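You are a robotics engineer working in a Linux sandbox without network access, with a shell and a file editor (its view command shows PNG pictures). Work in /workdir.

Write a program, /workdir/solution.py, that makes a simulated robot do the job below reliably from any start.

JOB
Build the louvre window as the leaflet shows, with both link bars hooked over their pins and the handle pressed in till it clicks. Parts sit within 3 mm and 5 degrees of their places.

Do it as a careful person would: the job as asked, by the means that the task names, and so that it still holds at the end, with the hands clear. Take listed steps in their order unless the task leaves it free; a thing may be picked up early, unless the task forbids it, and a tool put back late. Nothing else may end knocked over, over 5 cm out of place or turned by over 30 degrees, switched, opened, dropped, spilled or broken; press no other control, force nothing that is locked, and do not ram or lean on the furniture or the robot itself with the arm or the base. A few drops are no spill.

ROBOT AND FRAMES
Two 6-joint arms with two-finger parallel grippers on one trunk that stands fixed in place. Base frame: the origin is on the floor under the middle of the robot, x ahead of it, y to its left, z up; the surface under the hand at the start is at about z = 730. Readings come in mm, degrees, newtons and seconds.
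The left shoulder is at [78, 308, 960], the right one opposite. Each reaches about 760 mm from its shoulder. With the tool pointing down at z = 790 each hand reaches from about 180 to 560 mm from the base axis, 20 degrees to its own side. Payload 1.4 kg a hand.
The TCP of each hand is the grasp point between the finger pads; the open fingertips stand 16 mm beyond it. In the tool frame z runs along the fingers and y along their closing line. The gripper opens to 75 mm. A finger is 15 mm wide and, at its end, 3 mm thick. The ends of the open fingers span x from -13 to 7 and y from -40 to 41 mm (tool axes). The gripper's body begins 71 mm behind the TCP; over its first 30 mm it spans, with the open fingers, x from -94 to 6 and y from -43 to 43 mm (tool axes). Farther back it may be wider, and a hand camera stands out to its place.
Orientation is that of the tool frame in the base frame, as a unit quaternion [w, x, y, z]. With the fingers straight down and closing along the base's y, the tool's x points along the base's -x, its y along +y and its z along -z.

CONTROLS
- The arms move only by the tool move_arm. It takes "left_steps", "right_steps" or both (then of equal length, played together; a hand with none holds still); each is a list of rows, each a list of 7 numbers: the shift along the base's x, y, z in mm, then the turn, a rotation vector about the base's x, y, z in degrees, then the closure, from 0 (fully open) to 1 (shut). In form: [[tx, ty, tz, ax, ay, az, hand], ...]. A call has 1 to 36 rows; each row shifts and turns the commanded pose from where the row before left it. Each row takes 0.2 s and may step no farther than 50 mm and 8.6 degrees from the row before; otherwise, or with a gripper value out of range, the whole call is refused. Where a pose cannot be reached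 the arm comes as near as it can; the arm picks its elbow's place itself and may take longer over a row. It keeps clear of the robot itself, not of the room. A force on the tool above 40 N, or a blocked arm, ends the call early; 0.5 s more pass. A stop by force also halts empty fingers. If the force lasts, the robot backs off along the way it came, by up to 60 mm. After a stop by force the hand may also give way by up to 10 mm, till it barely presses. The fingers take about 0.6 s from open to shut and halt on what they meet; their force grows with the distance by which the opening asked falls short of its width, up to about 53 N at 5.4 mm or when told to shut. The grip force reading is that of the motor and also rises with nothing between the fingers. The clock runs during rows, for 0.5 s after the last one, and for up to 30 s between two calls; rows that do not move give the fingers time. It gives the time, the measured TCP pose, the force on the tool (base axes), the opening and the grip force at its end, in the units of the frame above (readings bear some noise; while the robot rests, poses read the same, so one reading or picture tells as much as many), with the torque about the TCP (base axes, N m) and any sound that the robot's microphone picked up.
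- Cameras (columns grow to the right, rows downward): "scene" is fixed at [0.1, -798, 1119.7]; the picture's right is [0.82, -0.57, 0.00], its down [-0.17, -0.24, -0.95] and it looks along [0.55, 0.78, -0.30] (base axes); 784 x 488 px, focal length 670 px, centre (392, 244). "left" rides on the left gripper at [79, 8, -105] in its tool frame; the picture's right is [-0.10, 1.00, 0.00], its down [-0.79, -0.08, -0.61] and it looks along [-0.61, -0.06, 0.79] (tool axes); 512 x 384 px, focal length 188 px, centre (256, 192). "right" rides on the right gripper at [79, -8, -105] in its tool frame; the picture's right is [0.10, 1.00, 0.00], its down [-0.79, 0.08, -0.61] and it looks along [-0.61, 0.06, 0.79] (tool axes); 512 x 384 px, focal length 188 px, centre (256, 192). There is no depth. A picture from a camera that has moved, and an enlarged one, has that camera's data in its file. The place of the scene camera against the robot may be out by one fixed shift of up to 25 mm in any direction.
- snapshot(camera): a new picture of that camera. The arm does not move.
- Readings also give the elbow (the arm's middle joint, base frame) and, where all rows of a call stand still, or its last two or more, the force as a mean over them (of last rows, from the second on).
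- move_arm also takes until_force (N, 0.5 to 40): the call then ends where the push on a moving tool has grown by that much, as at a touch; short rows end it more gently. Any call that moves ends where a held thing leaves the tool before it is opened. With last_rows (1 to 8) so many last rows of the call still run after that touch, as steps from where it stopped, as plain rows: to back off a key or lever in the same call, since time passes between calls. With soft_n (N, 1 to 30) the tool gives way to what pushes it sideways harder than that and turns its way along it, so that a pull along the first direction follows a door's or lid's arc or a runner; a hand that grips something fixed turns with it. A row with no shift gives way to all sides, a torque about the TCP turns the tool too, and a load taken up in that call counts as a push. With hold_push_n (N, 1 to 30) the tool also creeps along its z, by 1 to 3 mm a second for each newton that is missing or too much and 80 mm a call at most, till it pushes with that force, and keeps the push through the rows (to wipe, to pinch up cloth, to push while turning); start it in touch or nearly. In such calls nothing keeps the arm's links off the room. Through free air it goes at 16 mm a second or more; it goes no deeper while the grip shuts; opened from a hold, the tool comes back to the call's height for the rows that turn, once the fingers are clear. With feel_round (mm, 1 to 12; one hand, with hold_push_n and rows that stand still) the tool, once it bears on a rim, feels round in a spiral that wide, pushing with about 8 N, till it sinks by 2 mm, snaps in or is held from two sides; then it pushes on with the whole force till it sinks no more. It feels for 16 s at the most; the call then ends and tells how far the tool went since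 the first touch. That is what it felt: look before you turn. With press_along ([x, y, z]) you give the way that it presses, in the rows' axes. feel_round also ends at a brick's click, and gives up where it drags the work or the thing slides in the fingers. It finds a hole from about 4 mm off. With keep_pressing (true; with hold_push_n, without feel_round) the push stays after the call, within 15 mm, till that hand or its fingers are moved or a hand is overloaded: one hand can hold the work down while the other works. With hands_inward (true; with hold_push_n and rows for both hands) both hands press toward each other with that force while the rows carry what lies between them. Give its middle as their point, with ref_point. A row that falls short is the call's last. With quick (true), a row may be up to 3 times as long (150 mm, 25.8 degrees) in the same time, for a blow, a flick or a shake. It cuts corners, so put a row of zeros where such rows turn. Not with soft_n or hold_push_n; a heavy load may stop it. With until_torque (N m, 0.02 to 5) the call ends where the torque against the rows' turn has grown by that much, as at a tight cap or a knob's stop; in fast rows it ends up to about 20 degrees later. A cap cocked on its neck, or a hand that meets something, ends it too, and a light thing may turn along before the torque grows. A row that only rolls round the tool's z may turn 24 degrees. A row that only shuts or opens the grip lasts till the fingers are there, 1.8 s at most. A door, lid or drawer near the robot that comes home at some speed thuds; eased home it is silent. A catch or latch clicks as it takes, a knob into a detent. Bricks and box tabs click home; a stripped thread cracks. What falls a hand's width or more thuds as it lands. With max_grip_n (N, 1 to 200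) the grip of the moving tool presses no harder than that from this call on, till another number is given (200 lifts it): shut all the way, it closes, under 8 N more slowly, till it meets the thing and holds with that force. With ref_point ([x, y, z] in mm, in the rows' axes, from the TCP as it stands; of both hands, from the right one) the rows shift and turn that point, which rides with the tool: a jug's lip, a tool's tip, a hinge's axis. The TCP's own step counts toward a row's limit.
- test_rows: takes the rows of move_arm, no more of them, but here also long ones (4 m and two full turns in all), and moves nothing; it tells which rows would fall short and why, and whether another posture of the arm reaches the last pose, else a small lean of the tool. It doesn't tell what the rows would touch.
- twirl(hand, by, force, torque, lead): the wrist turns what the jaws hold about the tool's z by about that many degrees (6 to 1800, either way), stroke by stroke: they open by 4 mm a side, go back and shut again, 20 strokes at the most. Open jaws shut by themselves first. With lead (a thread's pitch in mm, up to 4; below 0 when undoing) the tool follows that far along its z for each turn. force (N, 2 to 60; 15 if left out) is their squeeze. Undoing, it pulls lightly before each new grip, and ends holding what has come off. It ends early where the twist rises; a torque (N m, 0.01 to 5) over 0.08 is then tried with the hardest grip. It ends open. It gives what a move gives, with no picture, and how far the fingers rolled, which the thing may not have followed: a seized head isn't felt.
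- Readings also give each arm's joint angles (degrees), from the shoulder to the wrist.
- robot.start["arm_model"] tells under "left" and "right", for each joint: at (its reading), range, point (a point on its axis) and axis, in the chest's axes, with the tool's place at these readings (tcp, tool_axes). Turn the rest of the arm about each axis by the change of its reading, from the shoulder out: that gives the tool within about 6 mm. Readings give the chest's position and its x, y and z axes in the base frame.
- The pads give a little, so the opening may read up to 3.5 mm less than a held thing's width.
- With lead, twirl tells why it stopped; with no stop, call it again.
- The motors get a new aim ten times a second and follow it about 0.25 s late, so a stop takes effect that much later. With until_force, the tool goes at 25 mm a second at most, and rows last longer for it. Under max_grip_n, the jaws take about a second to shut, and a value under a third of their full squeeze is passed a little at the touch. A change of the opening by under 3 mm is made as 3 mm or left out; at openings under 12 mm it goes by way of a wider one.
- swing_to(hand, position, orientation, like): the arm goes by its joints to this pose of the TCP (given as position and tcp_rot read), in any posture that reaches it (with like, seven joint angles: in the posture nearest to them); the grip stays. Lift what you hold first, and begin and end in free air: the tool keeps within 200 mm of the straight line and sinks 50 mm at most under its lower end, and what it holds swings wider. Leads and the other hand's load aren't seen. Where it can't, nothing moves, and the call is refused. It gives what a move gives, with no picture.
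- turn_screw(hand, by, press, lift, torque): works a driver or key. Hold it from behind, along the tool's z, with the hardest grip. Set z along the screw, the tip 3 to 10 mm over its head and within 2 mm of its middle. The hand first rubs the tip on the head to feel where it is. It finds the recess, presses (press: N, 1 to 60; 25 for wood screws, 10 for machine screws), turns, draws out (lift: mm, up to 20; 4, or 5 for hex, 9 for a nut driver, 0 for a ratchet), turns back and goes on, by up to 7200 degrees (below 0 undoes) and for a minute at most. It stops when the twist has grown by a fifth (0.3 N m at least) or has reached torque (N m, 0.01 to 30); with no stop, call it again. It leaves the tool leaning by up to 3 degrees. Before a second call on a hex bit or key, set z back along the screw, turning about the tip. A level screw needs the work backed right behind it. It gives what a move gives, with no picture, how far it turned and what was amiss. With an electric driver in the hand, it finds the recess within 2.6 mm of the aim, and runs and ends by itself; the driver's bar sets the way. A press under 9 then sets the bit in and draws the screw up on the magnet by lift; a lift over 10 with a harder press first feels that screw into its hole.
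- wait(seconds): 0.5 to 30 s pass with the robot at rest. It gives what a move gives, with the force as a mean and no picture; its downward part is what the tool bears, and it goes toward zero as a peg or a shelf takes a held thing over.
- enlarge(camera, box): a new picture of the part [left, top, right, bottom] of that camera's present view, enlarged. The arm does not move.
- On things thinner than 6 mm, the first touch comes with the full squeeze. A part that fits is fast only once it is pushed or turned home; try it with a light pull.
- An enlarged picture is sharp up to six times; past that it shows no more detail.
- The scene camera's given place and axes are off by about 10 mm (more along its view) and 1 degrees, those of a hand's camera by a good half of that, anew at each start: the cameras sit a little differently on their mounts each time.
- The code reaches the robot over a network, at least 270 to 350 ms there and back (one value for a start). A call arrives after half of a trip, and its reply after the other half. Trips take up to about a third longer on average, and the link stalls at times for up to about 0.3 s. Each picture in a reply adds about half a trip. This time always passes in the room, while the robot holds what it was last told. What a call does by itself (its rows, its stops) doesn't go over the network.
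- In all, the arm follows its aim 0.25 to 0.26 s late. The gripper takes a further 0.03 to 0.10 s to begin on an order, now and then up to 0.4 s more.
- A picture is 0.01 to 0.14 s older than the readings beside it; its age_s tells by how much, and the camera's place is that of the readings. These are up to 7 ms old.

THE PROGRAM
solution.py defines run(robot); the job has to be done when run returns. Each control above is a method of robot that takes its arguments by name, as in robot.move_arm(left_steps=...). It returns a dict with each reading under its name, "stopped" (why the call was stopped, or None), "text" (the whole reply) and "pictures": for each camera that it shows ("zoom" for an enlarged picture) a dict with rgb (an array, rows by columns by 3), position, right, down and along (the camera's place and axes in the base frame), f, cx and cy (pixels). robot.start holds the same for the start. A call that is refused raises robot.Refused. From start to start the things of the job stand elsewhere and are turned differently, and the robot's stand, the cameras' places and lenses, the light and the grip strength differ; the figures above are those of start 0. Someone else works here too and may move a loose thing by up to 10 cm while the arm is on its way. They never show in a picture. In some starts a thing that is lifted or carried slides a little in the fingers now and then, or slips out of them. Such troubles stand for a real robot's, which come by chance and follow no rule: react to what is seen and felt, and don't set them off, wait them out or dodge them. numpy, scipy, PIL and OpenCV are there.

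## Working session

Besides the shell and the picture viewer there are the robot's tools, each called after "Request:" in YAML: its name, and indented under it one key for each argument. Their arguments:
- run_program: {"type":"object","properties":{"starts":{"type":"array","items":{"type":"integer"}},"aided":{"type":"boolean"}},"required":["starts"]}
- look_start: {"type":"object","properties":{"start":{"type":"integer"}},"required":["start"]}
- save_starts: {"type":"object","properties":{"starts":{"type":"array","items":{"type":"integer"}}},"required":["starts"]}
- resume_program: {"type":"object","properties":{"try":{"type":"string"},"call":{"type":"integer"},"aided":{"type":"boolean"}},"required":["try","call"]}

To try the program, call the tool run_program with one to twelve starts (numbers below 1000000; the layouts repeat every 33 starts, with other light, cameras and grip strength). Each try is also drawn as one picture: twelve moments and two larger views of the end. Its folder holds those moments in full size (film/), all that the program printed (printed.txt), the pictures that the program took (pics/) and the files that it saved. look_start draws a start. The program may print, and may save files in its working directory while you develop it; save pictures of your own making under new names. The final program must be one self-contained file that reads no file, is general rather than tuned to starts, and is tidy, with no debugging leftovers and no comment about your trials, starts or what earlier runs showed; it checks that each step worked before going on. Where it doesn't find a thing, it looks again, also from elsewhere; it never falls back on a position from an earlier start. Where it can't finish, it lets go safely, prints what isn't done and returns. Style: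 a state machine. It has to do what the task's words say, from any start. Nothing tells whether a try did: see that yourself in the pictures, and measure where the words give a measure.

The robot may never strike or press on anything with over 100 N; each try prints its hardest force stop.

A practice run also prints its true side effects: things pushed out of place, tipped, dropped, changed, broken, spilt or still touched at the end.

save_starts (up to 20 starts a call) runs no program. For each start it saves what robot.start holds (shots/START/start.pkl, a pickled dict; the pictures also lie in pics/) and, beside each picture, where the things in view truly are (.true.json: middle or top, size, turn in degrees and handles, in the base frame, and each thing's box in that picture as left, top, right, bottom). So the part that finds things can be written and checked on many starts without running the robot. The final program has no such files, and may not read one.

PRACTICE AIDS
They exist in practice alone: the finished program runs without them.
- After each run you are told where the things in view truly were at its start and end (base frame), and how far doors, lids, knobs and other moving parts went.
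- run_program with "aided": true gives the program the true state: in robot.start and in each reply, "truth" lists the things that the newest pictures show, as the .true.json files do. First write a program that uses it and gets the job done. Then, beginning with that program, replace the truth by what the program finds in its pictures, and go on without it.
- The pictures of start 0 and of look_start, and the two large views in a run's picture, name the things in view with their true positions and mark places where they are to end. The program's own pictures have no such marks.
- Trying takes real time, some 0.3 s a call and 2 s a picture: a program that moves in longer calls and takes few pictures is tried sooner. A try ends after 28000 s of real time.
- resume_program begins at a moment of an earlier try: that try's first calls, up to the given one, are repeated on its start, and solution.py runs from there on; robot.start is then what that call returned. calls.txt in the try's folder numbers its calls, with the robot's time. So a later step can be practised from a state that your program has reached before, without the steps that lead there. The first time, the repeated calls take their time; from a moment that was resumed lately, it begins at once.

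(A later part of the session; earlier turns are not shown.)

Request:
run_program:
  starts: [65,92,60,115]
  aided: true

```text
start 65: the program ran to its end; ended at 836 s after 353 calls; force stops 0; side effects: none; picture: runs/029_start65/film.png
truly, at the start (base frame, mm): louvre frame middle [479.0, -64.0, 761.0], turned -88.0 degrees; glass slat middle [512.0, 250.0, 786.0], turned 0.0 degrees; glass slat middle [512.0, 195.0, 786.0], turned 0.0 degrees; glass slat middle [512.0, 140.0, 786.0], turned 0.0 degrees; slat clip middle [487.0, -296.0, 781.0], turned 142.0 degrees; slat clip middle [553.0, -518.0, 738.0], turned 34.0 degrees; slat clip middle [645.0, -275.0, 741.0], turned 161.0 degrees; slat clip middle [522.0, -294.0, 752.0], turned -87.0 degrees; slat clip middle [342.0, -320.0, 738.0], turned -141.0 degrees; slat clip middle [641.0, -364.0, 741.0], turned 88.0 degrees; link bar middle [512.0, -397.0, 748.0], turned -90.0 degrees; link bar middle [512.0, -437.0, 748.0], turned -90.0 degrees; louvre handle middle [604.0, -307.0, 776.0], turned 90.0 degrees; blue mailer left front ear middle [324.0, -663.0, 731.0], turned to -0.0 degrees (shut 90.0, open 0.0); blue mailer left inner wall middle [407.0, -595.0, 731.0], turned to 0.0 degrees (shut 90.0, open 0.0); blue mailer left wall top middle [407.0, -626.0, 731.0], turned to 0.0 degrees (shut 90.0, open 0.0)
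truly, at the end (base frame, mm): louvre frame middle [483.0, -76.0, 761.0], turned -87.0 degrees; glass slat middle [512.0, 250.0, 786.0], turned 0.0 degrees; glass slat middle [512.0, 195.0, 786.0], turned 0.0 degrees; glass slat middle [512.0, 140.0, 786.0], turned 0.0 degrees; slat clip middle [566.0, 35.0, 780.0], turned 93.0 degrees; slat clip middle [391.0, 27.0, 780.0], turned 93.0 degrees; slat clip middle [490.0, -63.0, 746.0], turned 51.0 degrees; slat clip middle [576.0, -179.0, 780.0], turned -87.0 degrees; slat clip middle [478.0, 31.0, 780.0], turned 93.0 degrees; slat clip middle [488.0, -182.0, 780.0], turned -87.0 degrees; link bar middle [511.0, -398.0, 748.0], turned -90.0 degrees; link bar middle [512.0, -437.0, 748.0], turned -90.0 degrees; louvre handle middle [601.0, -307.0, 776.0], turned 86.0 degrees; blue mailer left inner wall middle [407.0, -595.0, 731.0], turned to 0.0 degrees (shut 90.0, open 0.0); blue mailer left wall top middle [407.0, -626.0, 731.0], turned to 0.0 degrees (shut 90.0, open 0.0); blue mailer left front ear middle [324.0, -663.0, 731.0], turned to -0.0 degrees (shut 90.0, open 0.0)
truly, parts that move: blue mailer left front ear turns from 90 (shut) to 0 (open) degrees: -0 at the start, -0 to -0 on the way, -0 at the end; blue mailer left inner wall turns from 90 (shut) to 0 (open) degrees: 0 at the start, 0 to 0 on the way, 0 at the end; blue mailer left wall top turns from 90 (shut) to 0 (open) degrees: 0 at the start, 0 to 0 on the way, 0 at the end; blue mailer left outer wall turns from 90 (shut) to 0 (open) degrees: -0 at the start, -0 to -0 on the way, -0 at the end; blue mailer left back ear turns from 90 (shut) to 0 (open) degrees: 0 at the start, 0 to 0 on the way, 0 at the end; blue mailer left lid wing turns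 from 90 (shut) to 0 (open) degrees: 0 at the start, 0 to 0 on the way, 0 at the end

start 92: the program ran to its end; ended at 1085 s after 424 calls; force stops 0; side effects: none; picture: runs/029_start92/film.png
truly, at the start (base frame, mm): louvre frame middle [476.0, 38.0, 761.0], turned -92.0 degrees; glass slat middle [512.0, 350.0, 786.0], turned 0.0 degrees; glass slat middle [512.0, 295.0, 786.0], turned 0.0 degrees; glass slat middle [512.0, 240.0, 786.0], turned 0.0 degrees; slat clip middle [371.0, -181.0, 738.0], turned 152.0 degrees; slat clip middle [482.0, -168.0, 781.0], turned 90.0 degrees; slat clip middle [344.0, -267.0, 738.0], turned -110.0 degrees; slat clip middle [524.0, -421.0, 738.0], turned -61.0 degrees; slat clip middle [734.0, -223.0, 738.0], turned -75.0 degrees; slat clip middle [606.0, -241.0, 752.0], turned -143.0 degrees; link bar middle [512.0, -297.0, 748.0], turned -90.0 degrees; link bar middle [512.0, -337.0, 748.0], turned -90.0 degrees; louvre handle middle [604.0, -207.0, 776.0], turned 90.0 degrees; blue mailer left front ear middle [324.0, -563.0, 731.0], turned to -0.0 degrees (shut 90.0, open 0.0); blue mailer left inner wall middle [407.0, -495.0, 731.0], turned to 0.0 degrees (shut 90.0, open 0.0); blue mailer left wall top middle [407.0, -526.0, 731.0], turned to 0.0 degrees (shut 90.0, open 0.0)
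truly, at the end (base frame, mm): louvre frame middle [476.0, 38.0, 761.0], turned -92.0 degrees; glass slat middle [564.0, 36.0, 789.0], turned -92.0 degrees; glass slat middle [512.0, 295.0, 786.0], turned 0.0 degrees; glass slat middle [418.0, 449.0, 732.0], turned 3.0 degrees; slat clip middle [384.0, -66.0, 780.0], turned -92.0 degrees; slat clip middle [472.0, -68.0, 780.0], turned -92.0 degrees; slat clip middle [567.0, 143.0, 780.0], turned 89.0 degrees; slat clip middle [478.0, 145.0, 780.0], turned 88.0 degrees; slat clip middle [561.0, -71.0, 780.0], turned -92.0 degrees; slat clip middle [391.0, 147.0, 780.0], turned 88.0 degrees; link bar middle [512.0, -297.0, 748.0], turned -90.0 degrees; link bar middle [505.0, -337.0, 748.0], turned -91.0 degrees; louvre handle middle [604.0, -207.0, 776.0], turned 90.0 degrees; blue mailer left inner wall middle [407.0, -495.0, 731.0], turned to 0.0 degrees (shut 90.0, open 0.0); blue mailer left front ear middle [324.0, -563.0, 731.0], turned to -0.0 degrees (shut 90.0, open 0.0); blue mailer left wall top middle [407.0, -526.0, 731.0], turned to 0.0 degrees (shut 90.0, open 0.0)
truly, parts that move: blue mailer left front ear turns from 90 (shut) to 0 (open) degrees: -0 at the start, -0 to -0 on the way, -0 at the end; blue mailer left inner wall turns from 90 (shut) to 0 (open) degrees: 0 at the start, 0 to 0 on the way, 0 at the end; blue mailer left wall top turns from 90 (shut) to 0 (open) degrees: 0 at the start, 0 to 0 on the way, 0 at the end; blue mailer left back ear turns from 90 (shut) to 0 (open) degrees: 0 at the start, 0 to 0 on the way, 0 at the end; blue mailer left outer wall turns from 90 (shut) to 0 (open) degrees: -0 at the start, -0 to -0 on the way, -0 at the end; blue mailer left lid wing turns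 from 90 (shut) to 0 (open) degrees: 0 at the start, 0 to 0 on the way, 0 at the end; blue mailer front wall turns from 90 (shut) to 0 (open) degrees: 0 at the start, 0 to 0 on the way, 0 at the end

start 60: the program ran to its end; ended at 1139 s after 460 calls; force stops 0; side effects: none; picture: runs/029_start60/film.png
truly, at the start (base frame, mm): louvre frame middle [398.0, 165.0, 761.0], turned 93.0 degrees; glass slat middle [412.0, 450.0, 786.0], turned 0.0 degrees; glass slat middle [412.0, 395.0, 786.0], turned 0.0 degrees; glass slat middle [412.0, 340.0, 786.0], turned 0.0 degrees; slat clip middle [629.0, -172.0, 738.0], turned -136.0 degrees; slat clip middle [472.0, -184.0, 773.0], turned -74.0 degrees; slat clip middle [232.0, -198.0, 738.0], turned 96.0 degrees; slat clip middle [494.0, -335.0, 738.0], turned -25.0 degrees; slat clip middle [304.0, -311.0, 738.0], turned -86.0 degrees; slat clip middle [245.0, -85.0, 738.0], turned 154.0 degrees; link bar middle [412.0, -198.0, 748.0], turned -90.0 degrees; link bar middle [412.0, -237.0, 748.0], turned -90.0 degrees; louvre handle middle [504.0, -107.0, 776.0], turned 90.0 degrees; blue mailer left inner wall middle [307.0, -395.0, 731.0], turned to 0.0 degrees (shut 90.0, open 0.0); louvre leaflet middle [675.0, 164.0, 863.0], turned -89.0 degrees; blue mailer left wall top middle [307.0, -426.0, 731.0], turned to 0.0 degrees (shut 90.0, open 0.0)
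truly, at the end (base frame, mm): louvre frame middle [398.0, 165.0, 761.0], turned 93.0 degrees; glass slat middle [485.0, 170.0, 789.0], turned 93.0 degrees; glass slat middle [397.0, 165.0, 789.0], turned -87.0 degrees; glass slat middle [310.0, 161.0, 789.0], turned -87.0 degrees; slat clip middle [480.0, 276.0, 780.0], turned 92.0 degrees; slat clip middle [315.0, 54.0, 780.0], turned -87.0 degrees; slat clip middle [392.0, 271.0, 780.0], turned 93.0 degrees; slat clip middle [491.0, 62.0, 780.0], turned -86.0 degrees; slat clip middle [403.0, 58.0, 780.0], turned -87.0 degrees; slat clip middle [304.0, 267.0, 780.0], turned 93.0 degrees; link bar middle [412.0, -196.0, 748.0], turned -90.0 degrees; link bar middle [404.0, 49.0, 809.0], turned -87.0 degrees; louvre handle middle [504.0, -107.0, 776.0], turned 90.0 degrees; blue mailer left inner wall middle [307.0, -395.0, 731.0], turned to 0.0 degrees (shut 90.0, open 0.0); blue mailer left wall top middle [307.0, -426.0, 731.0], turned to 0.0 degrees (shut 90.0, open 0.0); blue mailer left outer wall middle [307.0, -456.0, 731.0], turned to -0.0 degrees (shut 90.0, open 0.0)
truly, parts that move: blue mailer left inner wall turns from 90 (shut) to 0 (open) degrees: 0 at the start, 0 to 0 on the way, 0 at the end; blue mailer left wall top turns from 90 (shut) to 0 (open) degrees: 0 at the start, 0 to 0 on the way, 0 at the end; blue mailer left outer wall turns from 90 (shut) to 0 (open) degrees: -0 at the start, -0 to -0 on the way, -0 at the end; blue mailer left front ear turns from 90 (shut) to 0 (open) degrees: -0 at the start, -0 to -0 on the way, -0 at the end; blue mailer left lid wing turns from 90 (shut) to 0 (open) degrees: 0 at the start, 0 to 0 on the way, 0 at the end; blue mailer left back ear turns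 from 90 (shut) to 0 (open) degrees: 0 at the start, 0 to 0 on the way, 0 at the end; blue mailer tuck flap turns from 90 (shut) to 0 (open) degrees: -0 at the start, -0 to -0 on the way, -0 at the end; blue mailer lid turns from 90 (shut) to 0 (open) degrees: -0 at the start, -0 to -0 on the way, -0 at the end

start 115: the program ran to its end; ended at 1097 s after 489 calls; force stops 0; side effects: none; picture: runs/029_start115/film.png
truly, at the start (base frame, mm): louvre frame middle [447.0, 109.0, 761.0], turned 179.0 degrees; glass slat middle [462.0, 400.0, 786.0], turned 0.0 degrees; glass slat middle [462.0, 345.0, 786.0], turned 0.0 degrees; glass slat middle [462.0, 290.0, 786.0], turned 0.0 degrees; slat clip middle [298.0, -133.0, 738.0], turned -99.0 degrees; slat clip middle [446.0, -401.0, 738.0], turned -2.0 degrees; slat clip middle [331.0, -219.0, 740.0], turned 165.0 degrees; slat clip middle [551.0, -90.0, 740.0], turned -74.0 degrees; slat clip middle [545.0, -357.0, 738.0], turned 102.0 degrees; slat clip middle [304.0, -86.0, 738.0], turned 87.0 degrees; link bar middle [462.0, -247.0, 748.0], turned -90.0 degrees; link bar middle [462.0, -287.0, 748.0], turned -90.0 degrees; louvre handle middle [554.0, -157.0, 776.0], turned 90.0 degrees; blue mailer left front ear middle [275.0, -513.0, 731.0], turned to -0.0 degrees (shut 90.0, open 0.0); blue mailer left inner wall middle [357.0, -445.0, 731.0], turned to 0.0 degrees (shut 90.0, open 0.0); blue mailer left wall top middle [357.0, -475.0, 731.0], turned to 0.0 degrees (shut 90.0, open 0.0)
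truly, at the end (base frame, mm): louvre frame middle [447.0, 109.0, 761.0], turned 179.0 degrees; glass slat middle [448.0, 198.0, 789.0], turned -1.0 degrees; glass slat middle [446.0, 21.0, 789.0], turned -1.0 degrees; glass slat middle [447.0, 109.0, 789.0], turned -1.0 degrees; slat clip middle [555.0, 196.0, 780.0], turned -1.0 degrees; slat clip middle [342.0, 200.0, 780.0], turned 179.0 degrees; slat clip middle [339.0, 23.0, 780.0], turned 179.0 degrees; slat clip middle [552.0, 19.0, 780.0], turned -1.0 degrees; slat clip middle [554.0, 107.0, 780.0], turned -1.0 degrees; slat clip middle [340.0, 111.0, 780.0], turned 179.0 degrees; link bar middle [332.0, 111.0, 809.0], turned -1.0 degrees; link bar middle [562.0, 107.0, 809.0], turned -1.0 degrees; louvre handle middle [309.0, 156.0, 815.0], turned 149.0 degrees; blue mailer left inner wall middle [357.0, -445.0, 731.0], turned to 0.0 degrees (shut 90.0, open 0.0); blue mailer left wall top middle [357.0, -475.0, 731.0], turned to 0.0 degrees (shut 90.0, open 0.0); blue mailer left front ear middle [275.0, -513.0, 731.0], turned to -0.0 degrees (shut 90.0, open 0.0)
truly, parts that move: blue mailer left front ear turns from 90 (shut) to 0 (open) degrees: -0 at the start, -0 to -0 on the way, -0 at the end; blue mailer left inner wall turns from 90 (shut) to 0 (open) degrees: 0 at the start, 0 to 0 on the way, 0 at the end; blue mailer left wall top turns from 90 (shut) to 0 (open) degrees: 0 at the start, 0 to 0 on the way, 0 at the end; blue mailer left back ear turns from 90 (shut) to 0 (open) degrees: 0 at the start, 0 to 0 on the way, 0 at the end; blue mailer left lid wing turns from 90 (shut) to 0 (open) degrees: 0 at the start, 0 to 0 on the way, 0 at the end; blue mailer left outer wall turns from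 90 (shut) to 0 (open) degrees: -0 at the start, -0 to -0 on the way, -0 at the end
```

```bash
cd /workdir; cat > tmp/sm.sh <<'E'
#!/bin/bash
for d in /workdir/runs/$1_start*/; do echo == $(basename $d); grep -n "SETBACK" $d/out.txt | cut -c1-110; grep STATE $d/out.txt | awk '{printf "%s ", substr($(NF-4),1,4)}' | sed 's/choo //g; s/rout //g; s/lini inse chec/OK/g'; echo; tail -n 1 $d/out.txt | cut -c1-40; done
E
chmod +x tmp/sm.sh; tmp/sm.sh 029
```

```text
== 029_start115
509:[1741] SETBACK the part has slipped out
cali surv pick OK pick pass OK pick pass OK pick pass OK pick pass OK sear pick pass OK pick OK pick OK pick OK pick reco pick pass OK sear pick pass OK pick OK park 
[2400]    move right 18 to [ 299.4 -382.
== 029_start60
583:[2049] SETBACK the fingers did not close on the part as they should
622:[2140] SETBACK the fingers did not close on the part as they should
654:[2209] SETBACK the link bar is not where it was
700:[2335] SETBACK the link bar is not where it was
cali surv pick OK pick pass OK pick pass OK pick pass OK pick pass OK drag sear pick pass OK pick OK pick OK pick OK pick OK pick reco sear sear pick reco sear sear pick reco sear sear sear pick reco givi park 
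Not done: the handle
== 029_start65
517:[1619] SETBACK the fingers did not close on the part as they should
532:[1660] SETBACK the fingers did not close on the part as they should
cali surv pick OK pick pass OK pick pass OK pick pass pass OK pick pass pass OK drag sear drag sear sear drag sear sear drag sear drag sear sear pick pass reco pass givi park 
Not done: the handle
== 029_start92
539:[1739] SETBACK the slat does not sit in its place
548:[1755] SETBACK the slat is not where it was
585:[1907] SETBACK the slat is not where it was
608:[1989] SETBACK the slat is not where it was
648:[2104] SETBACK something is in the left hand's way
663:[2141] SETBACK something is in the left hand's way
685:[2221] SETBACK something is in the left hand's way
cali surv pick pass OK sear pick pass OK sear pick pass OK sear drag sear sear pick pass OK sear sear pick OK sear pick pass OK pick OK reco pick reco sear sear pick reco sear pick reco sear pick lini reco lini reco lini reco givi park 
Not done: the handle
```

```bash
cd /workdir; wc -l src/*.py
```

```text
   259 src/a_geometry.py
   102 src/b_models.py
   188 src/c_arm.py
   453 src/d_vision.py
   396 src/e_motion.py
   322 src/f_scene.py
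   285 src/g_plans.py
   303 src/h_skills.py
   175 src/i_machine.py
  2483 total
```

```bash
cd /workdir; cat src/h_skills.py src/i_machine.py
```

```text
# ---------------------------------------------------------------- handling parts

ON_TABLE = np.array([3, 3, 2.5, 2.5, 2.5, 3])
IN_HAND = np.array([4, 0.7, 4, 0.8, 5, 0.8])
IN_SEAT = np.array([1.5, 1.5, 3, 2, 2, 2])
SIGHT_DOUBT = np.array([1.0, 1.0, 1.0, 0.3, 0.3, 0.3])
HOVER = 5.0
PECKS = ((0, 0), (0, 1.5), (0, -1.5), (1.3, 0), (-1.3, 0))


def squared(grip, grasp):
    """A part's pose in the hand once the pads have turned it flat and brought it to the middle."""
    axis = grip[:3, np.abs(grip[1, :3]).argmax()]
    spin = Rotation.align_vectors([[0, np.sign(axis[1]), 0]], [axis])[0].as_rotvec(degrees=True)
    grip = nudge(grip, [0, 0, 0, *spin], PAD)
    return shift(0, -put(grip @ grasp, PAD)[1], 0) @ grip


class Fitter(Planner):
    """Picks parts up, passes them from hand to hand, and seats them."""

    def reach(self, arm, tool):
        """Takes the hand to a pose in free air; the other arm steps aside if it is in the way."""
        other, q = self.other(arm), self.line(arm, tool, tool)[0]
        if between(self.balls(arm, fill([arm.q, q], 12)), self.balls(other)).min() < 60:
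            self.travel({other: REST, arm: q})
        else:
            self.travel({arm: q})

    def back_off(self, arm, distance=BACK_OFF):
        """Draws the hand back along its fingers, as far as the arm can."""
        tools = arm.tool @ shift(0, 0, -np.linspace(0, distance, 9))
        self.glide(arm, tools[np.isfinite(arm.ik(tools, margin=-1.5)[:, 0]).cumprod().sum() - 1], speed=20)

    def lift_clear(self, arm, least=0.0):
        """Lifts the hand straight up till it and its load are clear of all things, or as far as the arm can.

        A load that is caught is put back and let go.
        """
        start, heights = arm.tool, np.arange(least, 130, 10)
        q = arm.ik(shift(0, 0, heights) @ start, margin=-1)
        q = q[:np.isfinite(q[:, 0]).cumprod().sum()]
        height = heights[np.minimum(self.clearance(self.balls(arm, q)), 12).argmax()] if len(q) else 0
        if height:
            self.glide(arm, shift(0, 0, height) @ start, speed=12)
        if arm.held and arm.tool[2, 3] - start[2, 3] < min(height - 12, height / 2):
            self.glide(arm, start, speed=8, trust=0)
            self.let_go(arm, 8)
            self.frame.merit = 0.0
            raise Setback("the part is caught")

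    def release(self, arm, spare=12.0):
        """Opens the hand by so much on each side."""
        arm.held = None
        self.set_fingers(arm, arm.opening + 2 * spare)

    def let_go(self, arm, spare, distance=BACK_OFF):
        """Leaves the held part where it is, and draws the hand back."""
        arm.held.merit = 0.0
        self.things.append(arm.held)
        self.release(arm, spare)
        self.back_off(arm, distance)

    def make_out(self, views, part, twins, doubt, axes=np.eye(3)):
        """Sets a part's pose by the views, if need be turned to a twin's; returns how well they bear it out."""
        start, trials = part.T, []
        for k, twin in enumerate([np.eye(4), *twins]):
            part.T = start @ twin
            outlines = refit(views, part, doubt, self.random, axes, self.solids())
            share, length = support(outlines)
            trials.append((share * min(length / 100, 1) - 0.04 * bool(k), part.T, outlines))
            if trials[0][0] > 0.8:
                break
        share, part.T, outlines = max(trials, key=lambda trial: trial[0])
        dbg.fit("part %s" % np.round([100 * t[0] for t in trials]), outlines, part, start, self.frame if len(views) > 1 else None)  #DEV
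        return share

    def close_in(self, arm, part, grasp, width):
        """Takes the open hand in to the grasp and shuts it."""
        goal, opening = part.T @ grasp, FULL_OPENING * (1 - arm.closure)
        self.settle(arm, goal @ shift(0, 0, -20), goal[:3, 2], within=1.8)
        self.glide(arm, goal, speed=8, trust=0)
        short = -put(inv(goal), arm.tool[:3, 3])[2]
        if short < 6:
            self.set_fingers(arm, 0)
        dbg.log("closed", arm.side, "short %.1f" % short, "width", arm.opening, width, gap(arm.tool, goal))  #DEV
        if short >= 6 or not max(width - 4.5, SHUT) < arm.opening < width + 3:
            self.set_fingers(arm, opening)
            self.back_off(arm)
            raise Setback("the fingers did not close on the part as they should")
        arm.held, arm.width, arm.grip = part, width, squared(inv(arm.tool) @ part.T, grasp)

    def pick(self, kind, pick):
        """Picks a loose part up, after a last look from just in front of it; tells whether it lay as planned."""
        arm, part, planned = pick.arm, pick.part, pick.part.T
        part.failures += 1
        arm.closure = 1 - pick.opening / FULL_OPENING
        self.reach(arm, part.T @ pick.grasp @ shift(0, 0, -BACK_OFF))
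        part.merit = self.make_out([self.look(arm, part.corners)], part, kind.twins,
                                   IN_RACK if kind.shape in RACKS else ON_TABLE)
        if part.merit < (0.48 if kind is BARS else SURE):
            part.T, part.merit = planned, 0.0
            raise Setback(f"the {kind.name} is not where it was")
        if norm(gap(part.T @ pick.grasp, planned @ pick.grasp)) > 14:
            return False
        part.merit = 0.0
        self.close_in(arm, part, pick.grasp, pick.width)
        self.things.remove(part)
        part.failures = 0
        self.lift_clear(arm, kind.lift)
        return True

    def drag(self, drag):
        """Drags a part over the table under the shut fingertips."""
        arm, part = drag.arm, drag.part
        part.failures += 1
        arm.closure = 1.0
        self.reach(arm, shift(0, 0, 35) @ drag.tool)
        self.settle(arm, shift(0, 0, 6) @ drag.tool, -UP, within=2.0)
        self.glide(arm, drag.tool, speed=4, trust=0)
        part.T, part.merit = drag.motion @ part.T, 0.0
        self.bear_down(arm, drag.motion @ drag.tool, 4.0, put(arm.tool, FINGERTIP * UP))
        self.lift_clear(arm, 30)

    def lay_down(self, arm):
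        """Lays the held part on a free part of the table."""
        tool = self.plan_lay_down(arm)
        self.reach(arm, shift(0, 0, 45) @ tool)
        self.glide(arm, tool, speed=8, trust=0)
        self.let_go(arm, 8)

    def hand_over(self, giver, step):
        """Passes the held part to the other hand."""
        taker, part = self.other(giver), giver.held
        grasp, width, giving, taking = self.plan_handover(giver, step)
        taker.closure = 1 - (width + 28) / FULL_OPENING
        self.travel({giver: giving, taker: taking})
        view, felt = self.look(taker, part.corners), part.T
        doubt = np.array([3, 3, 3, 2.5, 2.5, 2.5]) * (1 + part.failures / 2)
        seen = self.make_out([view], part, (), doubt) > SURE
        self.close_in(taker, Thing(part.shape, part.T if seen else felt), grasp, width)
        taker.held = part
        self.release(giver)
        self.back_off(giver)

    # -- seating

    def goal(self, arm, step, x=0.0, y=0.0, z=0.0):
        """The tool's pose that brings the held part to this offset from its seat."""
        return self.frame.T @ step.seat @ shift(x, y, z) @ inv(arm.grip)

    def offset(self, part, step, points):
        """Where these points of a part are, from their places when it is seated."""
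        return put(inv(self.frame.T @ step.seat) @ part.T, points) - points

    def height(self, part, step):
        """How far the part's tips are above their places."""
        return self.offset(part, step, step.kind.tips)[:, 2].mean()

    def watch(self, arm, step, q):
        """Joint angles from which the other hand sees the seat from the side, while this arm comes down from q."""
        watcher, seat = self.other(arm), self.frame.T @ step.seat
        points = put(seat @ shift(0, 0, step.kind.entry), step.kind.shape.corners)
        down = self.line(arm, arm.fk(q), self.goal(arm, step))[-1]
        pressing = down + arm.yielding(down, -step.kind.forces[0] * UP, arm.fk(down)[:3, 3])
        worker = self.balls(arm, np.array([q, (q + down) / 2, down, pressing]), load=False)
        side, whim = arm.fk(q)[:3, 1], self.random.normal(0, 80 * bool(arm.held.failures), 3)
        q = self.vantage(watcher, points, (220, 400), lambda ways, _: 450 * (1 - np.abs(ways @ side)) + ways @ whim,
                         worker, skip=self.seated())
        return REST if q is None else q

    def frame_view(self, arm, landmarks):
        """A whole picture from a hand's camera with its pose set by the frame, or None if that is not seen."""
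        view, trials = self.look(arm), []
        for rough in (False, True):
            outlines = self.orient(view, landmarks, rough)
            share, length = support(outlines)
            dbg.fit("frame " + arm.side, outlines, view, view.T_read)  #DEV
            trials.append((share * min(length / 400, 1), view.T))
            if trials[0][0] > 0.68:
                break
        share, view.T = max(trials, key=lambda trial: trial[0])
        return view if share > 0.52 else None

    def gauge(self, arm, step, part, doubt, twins=()):
        """Measures with both cameras where a part is against the frame, and where the frame is for this arm.

        Returns how well the pictures bear out the part's pose.
        """
        landmarks = [self.frame, *(each for each in self.seated() if each.shape is CLIP)]
        points, guess = np.vstack([part.corners, put(self.frame.T @ step.seat, part.shape.corners)]), part.T
        wholes, closes, beliefs = [], [], []
        for each in (arm, self.other(arm)):
            whole = self.frame_view(each, landmarks)
            if whole:
                close = self.look(each, points, margin=20)
                close.T, wholes, closes = whole.T, wholes + [whole], closes + [close]
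                beliefs += [Belief(whole, 4 * CAMERA_DOUBT), Belief(close, 0.15 * CAMERA_DOUBT, anchor=whole)]
            elif each is arm:
                self.frame.merit = 0.0
                raise Setback("the frame is not where it was")
        if arm.held:
            part.T = guess = closes[0].T @ inv(arm.mount()) @ arm.grip
        axes = (guess @ inv(arm.grip))[:3, :3]
        self.make_out(closes, part, twins, doubt + SIGHT_DOUBT, axes)
        beliefs.append(Belief(part, doubt, axes, anchor=closes[0]) if arm.held else Belief(part, doubt))
        outlines = adjust(wholes + closes, [*landmarks, part], beliefs, (2, 2, 1.5, 1.5, 1, 1), self.solids())
        share, length = support([outline for outline in outlines if outline.view in closes], part)
        dbg.fit("gauge", [outline for outline in outlines if outline.view in closes], part, guess, self.frame, wholes)  #DEV
        world = arm.camera(arm.motors) @ inv(closes[0].T)
        self.move_frame(world @ self.frame.T)
        part.T = world @ part.T
        return share * min(length / 100, 1)

    def gauge_grip(self, arm, step, doubt):
        """Measures how the part sits in the hand."""
        part = arm.held
        share = self.gauge(arm, step, part, doubt)
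        if share < SURE:
            share = self.gauge(arm, step, part, IN_HAND * [2.5, 1.5, 2.5, 1.5, 2.5, 1.5], step.kind.twins)
        if share < 0.5:
            raise Setback(f"the {step.kind.name} can't be made out in the hand")
        arm.grip = inv(arm.tool) @ part.T

    def hover(self, arm, step, x=0.0, y=0.0):
        """Brings the part's tips to just above the way in; a clip comes from inside the frame, along the jamb."""
        inward = float(step.kind is CLIPS)
        way = (self.frame.T @ step.seat)[:3, :3] @ unit([0.4 * inward, 0, -1])
        goal = self.goal(arm, step, x - inward, y, step.kind.entry + HOVER)
        self.settle(arm, goal, way, 0.9, put(arm.grip, step.kind.tips))

    def line_up(self, arm, step):
        """Brings the held part over its seat and measures it there; tells whether it sits in the hand as planned."""
        kind, planned = step.kind, arm.grip
        above = self.goal(arm, step, -4.0 * (kind is CLIPS), 0, kind.rise)
        q = self.line(arm, above, above)[0]
        self.travel({self.other(arm): self.watch(arm, step, q), arm: q})
        self.gauge_grip(arm, step, IN_HAND)
        if norm(gap(arm.grip, planned)[3:]) > 12:
            return False
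        for _ in range(3):
            self.hover(arm, step)
            before = self.offset(arm.held, step, kind.tips)
            self.gauge_grip(arm, step, IN_HAND / 2)
            change = self.offset(arm.held, step, kind.tips) - before
            dbg.log("change", change.ravel(), "now", self.offset(arm.held, step, kind.tips).ravel())  #DEV
            if np.abs(change).max() < 3:
                return True
        raise Setback(f"the {kind.name} does not keep still")

    def enter(self, arm, step):
        """Lowers the lined-up part into the way in; where it meets the rim, it tries a little to each side.

        A clip that stops at the end of its tongue's taper is turned to and fro.
        """
        kind, part = step.kind, arm.held
        depth = 17 if kind is BARS else 12
        for x, y in PECKS:
            miss = self.offset(part, step, kind.tips) - [x - (kind is CLIPS), y, kind.entry + HOVER]
            if norm(miss * [1, 1, 0.35]).max() > 1:
                self.hover(arm, step, x, y)
            self.glide(arm, *(self.goal(arm, step, x, y, kind.entry + z) for z in (1, -depth)), speed=4, trust=0)
            dbg.log("peck", x, y, self.offset(part, step, kind.tips).ravel(), arm.force)  #DEV
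            for twist in (3, -3) if kind is CLIPS else ():
                if kind.entry - depth + 6.5 < self.height(part, step) < kind.entry - 2:
                    self.glide(arm, nudge(self.goal(arm, step, x, y, kind.entry - depth - 4), [0, 0, 0, 0, 0, twist],
                                          put(part.T, kind.tips[0])), speed=3, trust=0)
                    dbg.log("twist", twist, self.offset(part, step, kind.tips).ravel(), arm.force)  #DEV
            if self.height(part, step) < kind.entry - depth + 6.5:
                return
            self.glide(arm, self.goal(arm, step, x, y, kind.entry + HOVER + 3), speed=8)
        raise Setback(f"the {kind.name} does not go in")

    def press_home(self, arm, step):
        """Lowers the part all the way and presses on it: the handle till it clicks, the others till they are down."""
        kind, part, clicks = step.kind, arm.held, self.clicks
        self.glide(arm, self.goal(arm, step), speed=9, trust=0)
        for force in kind.forces:
            self.bear_down(arm, self.goal(arm, step), force, put(part.T, kind.tips.mean(0)))
            dbg.log("pressed", force, self.clicks - clicks, self.offset(part, step, kind.tips).ravel(), arm.force)  #DEV
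            if self.clicks > clicks if kind is HANDLES else self.height(part, step) < 3:
                return
        if not (self.is_fast(arm) if kind is HANDLES else self.height(part, step) < 7):
            raise Setback(f"the {kind.name} does not go home")

    def is_fast(self, arm):
        """Tries the held part with a light pull."""
        start = arm.tool
        self.glide(arm, shift(0, 0, 16) @ start, speed=5, trust=0)
        if arm.tool[2, 3] > start[2, 3] + 6:
            return False
        self.ease_off(arm)
        return True

    def check(self, arm, step, part):
        """Looks at a part that was let go in its seat; tells whether it sits there."""
        part.T = self.frame.T @ step.seat
        part.merit = self.gauge(arm, step, part, IN_SEAT)
        miss = self.offset(part, step, part.shape.corners).mean(0)
        dbg.log("seated", step.name, "%.2f" % part.merit, miss)  #DEV
        return part.merit > 0.45 and norm(miss) < 3.5


# ---------------------------------------------------------------- the state machine

PATIENCE = 30
PATIENCE = 10  #DEV
TILES = np.array([(x, y) for x in (330, 620) for y in (-430, -150, 130, 410)], float)


class Job(Fitter):
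    """Each state is a method that does one stage of the work and returns the next state."""

    def __init__(self, robot):
        super().__init__(robot)
        self.steps, self.detours = list(STEPS), 0
        self.surveyed, self.plan, self.spots = False, None, []

    @property
    def step(self):
        return self.steps[0]

    @property
    def holder(self):
        return next((arm for arm in self.arms if arm.held), None)

    def missing(self, shape):
        """How many parts of a shape are still to be seated."""
        return sum(step.kind.shape is shape for step in self.steps)

    def calibrating(self):
        self.locate_frame()
        for arm in self.arms:
            self.sight_fingers(arm)
        return self.surveying

    def surveying(self):
        """Looks over the table; where slats, bars or the handle are missing, it begins anew, twice at the most."""
        self.survey()
        if self.detours < 2 and sum(len(self.loose(shape)) for shape in (SLAT, BAR, HANDLE)) < 6:
            raise Setback("not all parts were found")
        self.surveyed = True
        return self.choosing

    def relocating(self):
        self.relocate_frame()
        return self.routing if self.holder else self.choosing

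    def choosing(self):
        """Decides how to get hold of a part; one that lies in the seat's way goes first."""
        shape = self.step.kind.shape
        seat = Thing(shape, self.frame.T @ self.step.seat)
        parts = [part for part in self.loose(shape) if seat.clearance(part.balls) < 10] or self.loose(shape)
        self.plan = self.choose(self.step, parts)
        if self.plan and self.plan.part.merit < SURE:
            self.spots.insert(0, (self.plan.part.centre, shape.radius + (40 if self.plan.part.merit else 100)))
        elif self.plan and self.plan.part.failures % 4 < 3:
            return self.picking if isinstance(self.plan, Pick) else self.dragging
        elif self.plan:
            self.plan.part.failures += 1
        return self.searching

    def searching(self):
        """Looks at the next spot; with none left, at the whole table, tile by tile."""
        shape = self.step.kind.shape
        self.detours += 1
        if not self.spots:
            usual = (400, 300 if shape is SLAT else -300)
            self.spots = [(tile, 170) for tile in TILES[np.argsort(norm(TILES - usual))]]
        self.inspect(shape, *self.spots.pop(0), self.missing(shape))
        return self.choosing

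    def dragging(self):
        self.drag(self.plan)
        return self.choosing

    def picking(self):
        return self.routing if self.pick(self.step.kind, self.plan) else self.choosing

    def routing(self):
        """Decides whether this hand seats the part, passes it on, or lays it down to take it anew."""
        arm, kind = self.holder, self.step.kind
        if arm.held.failures >= 5 and kind in (CLIPS, HANDLES):
            return self.laying_down
        costs = self.placings(arm, self.step, inv(arm.grip)[None], np.array([arm.width]))[0]
        dbg.log("routing", arm.side, costs.min())  #DEV
        if costs.min() > 200 + 100 * arm.held.failures:
            return self.passing
        arm.grip = arm.grip @ inv(kind.symmetries[costs.argmin()])
        return self.lining_up

    def passing(self):
        self.detours += 1
        self.hand_over(self.holder, self.step)
        return self.routing

    def laying_down(self):
        self.holder.held.failures = 0
        self.lay_down(self.holder)
        return self.relocating

    def lining_up(self):
        if self.line_up(self.holder, self.step):
            return self.inserting
        self.detours += 1
        return self.routing

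    def inserting(self):
        arm = self.holder
        self.enter(arm, self.step)
        self.press_home(arm, self.step)
        self.plan = arm, arm.held
        self.let_go(arm, 5, 35)
        return self.checking

    def checking(self):
        arm, part = self.plan
        if not self.check(arm, self.step, part):
            raise Setback(f"the {self.step.kind.name} does not sit in its place")
        part.seat = self.steps.pop(0).seat
        if not self.missing(part.shape):
            self.things = [thing for thing in self.things if thing not in self.loose(part.shape)]
        self.move_frame(levelled(self.frame.T))
        self.detours, self.spots = 0, []
        self.lift_clear(arm)
        return self.choosing if self.steps else self.parking

    def recovering(self):
        """Notes a part that has slipped out, gets the hands clear, and goes on from what is then known."""
        self.detours += 1
        for arm in self.arms:
            if arm.held and arm.opening < SHUT:
                part, arm.held = arm.held, None
                part.T, part.merit = shift(0, 0, TABLE - part.corners[:, 2].min()) @ part.T, 0.0
                self.things.append(part)
            elif arm.held:
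                arm.held.failures += 1
            self.lift_clear(arm)
        if not self.surveyed:
            return self.restarting
        if not self.frame.merit:
            return self.relocating
        return self.routing if self.holder else self.choosing

    def restarting(self):
        self.forget()
        return self.calibrating

    def giving_up(self):
        self.detours = 0
        for _ in range(5):
            with contextlib.suppress(Setback):
                if self.holder:
                    self.lay_down(self.holder)
        return self.parking

    def parking(self):
        self.travel({arm: REST for arm in self.arms})
        return None


def run(robot):
    job = Job(robot)
    state = job.calibrating
    job, state = dbg.start(robot, globals())  #DEV
    while state:
        dbg.state(job, state)  #DEV
        try:
            state = state()
        except (Setback, robot.Refused, ValueError, IndexError, cv2.error):
            dbg.setback()  #DEV
            state = None if state in (job.giving_up, job.parking) else job.recovering
        if job.detours > PATIENCE:
            state = job.giving_up
    for step in job.steps:
        print("Not done:", step.name)
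```

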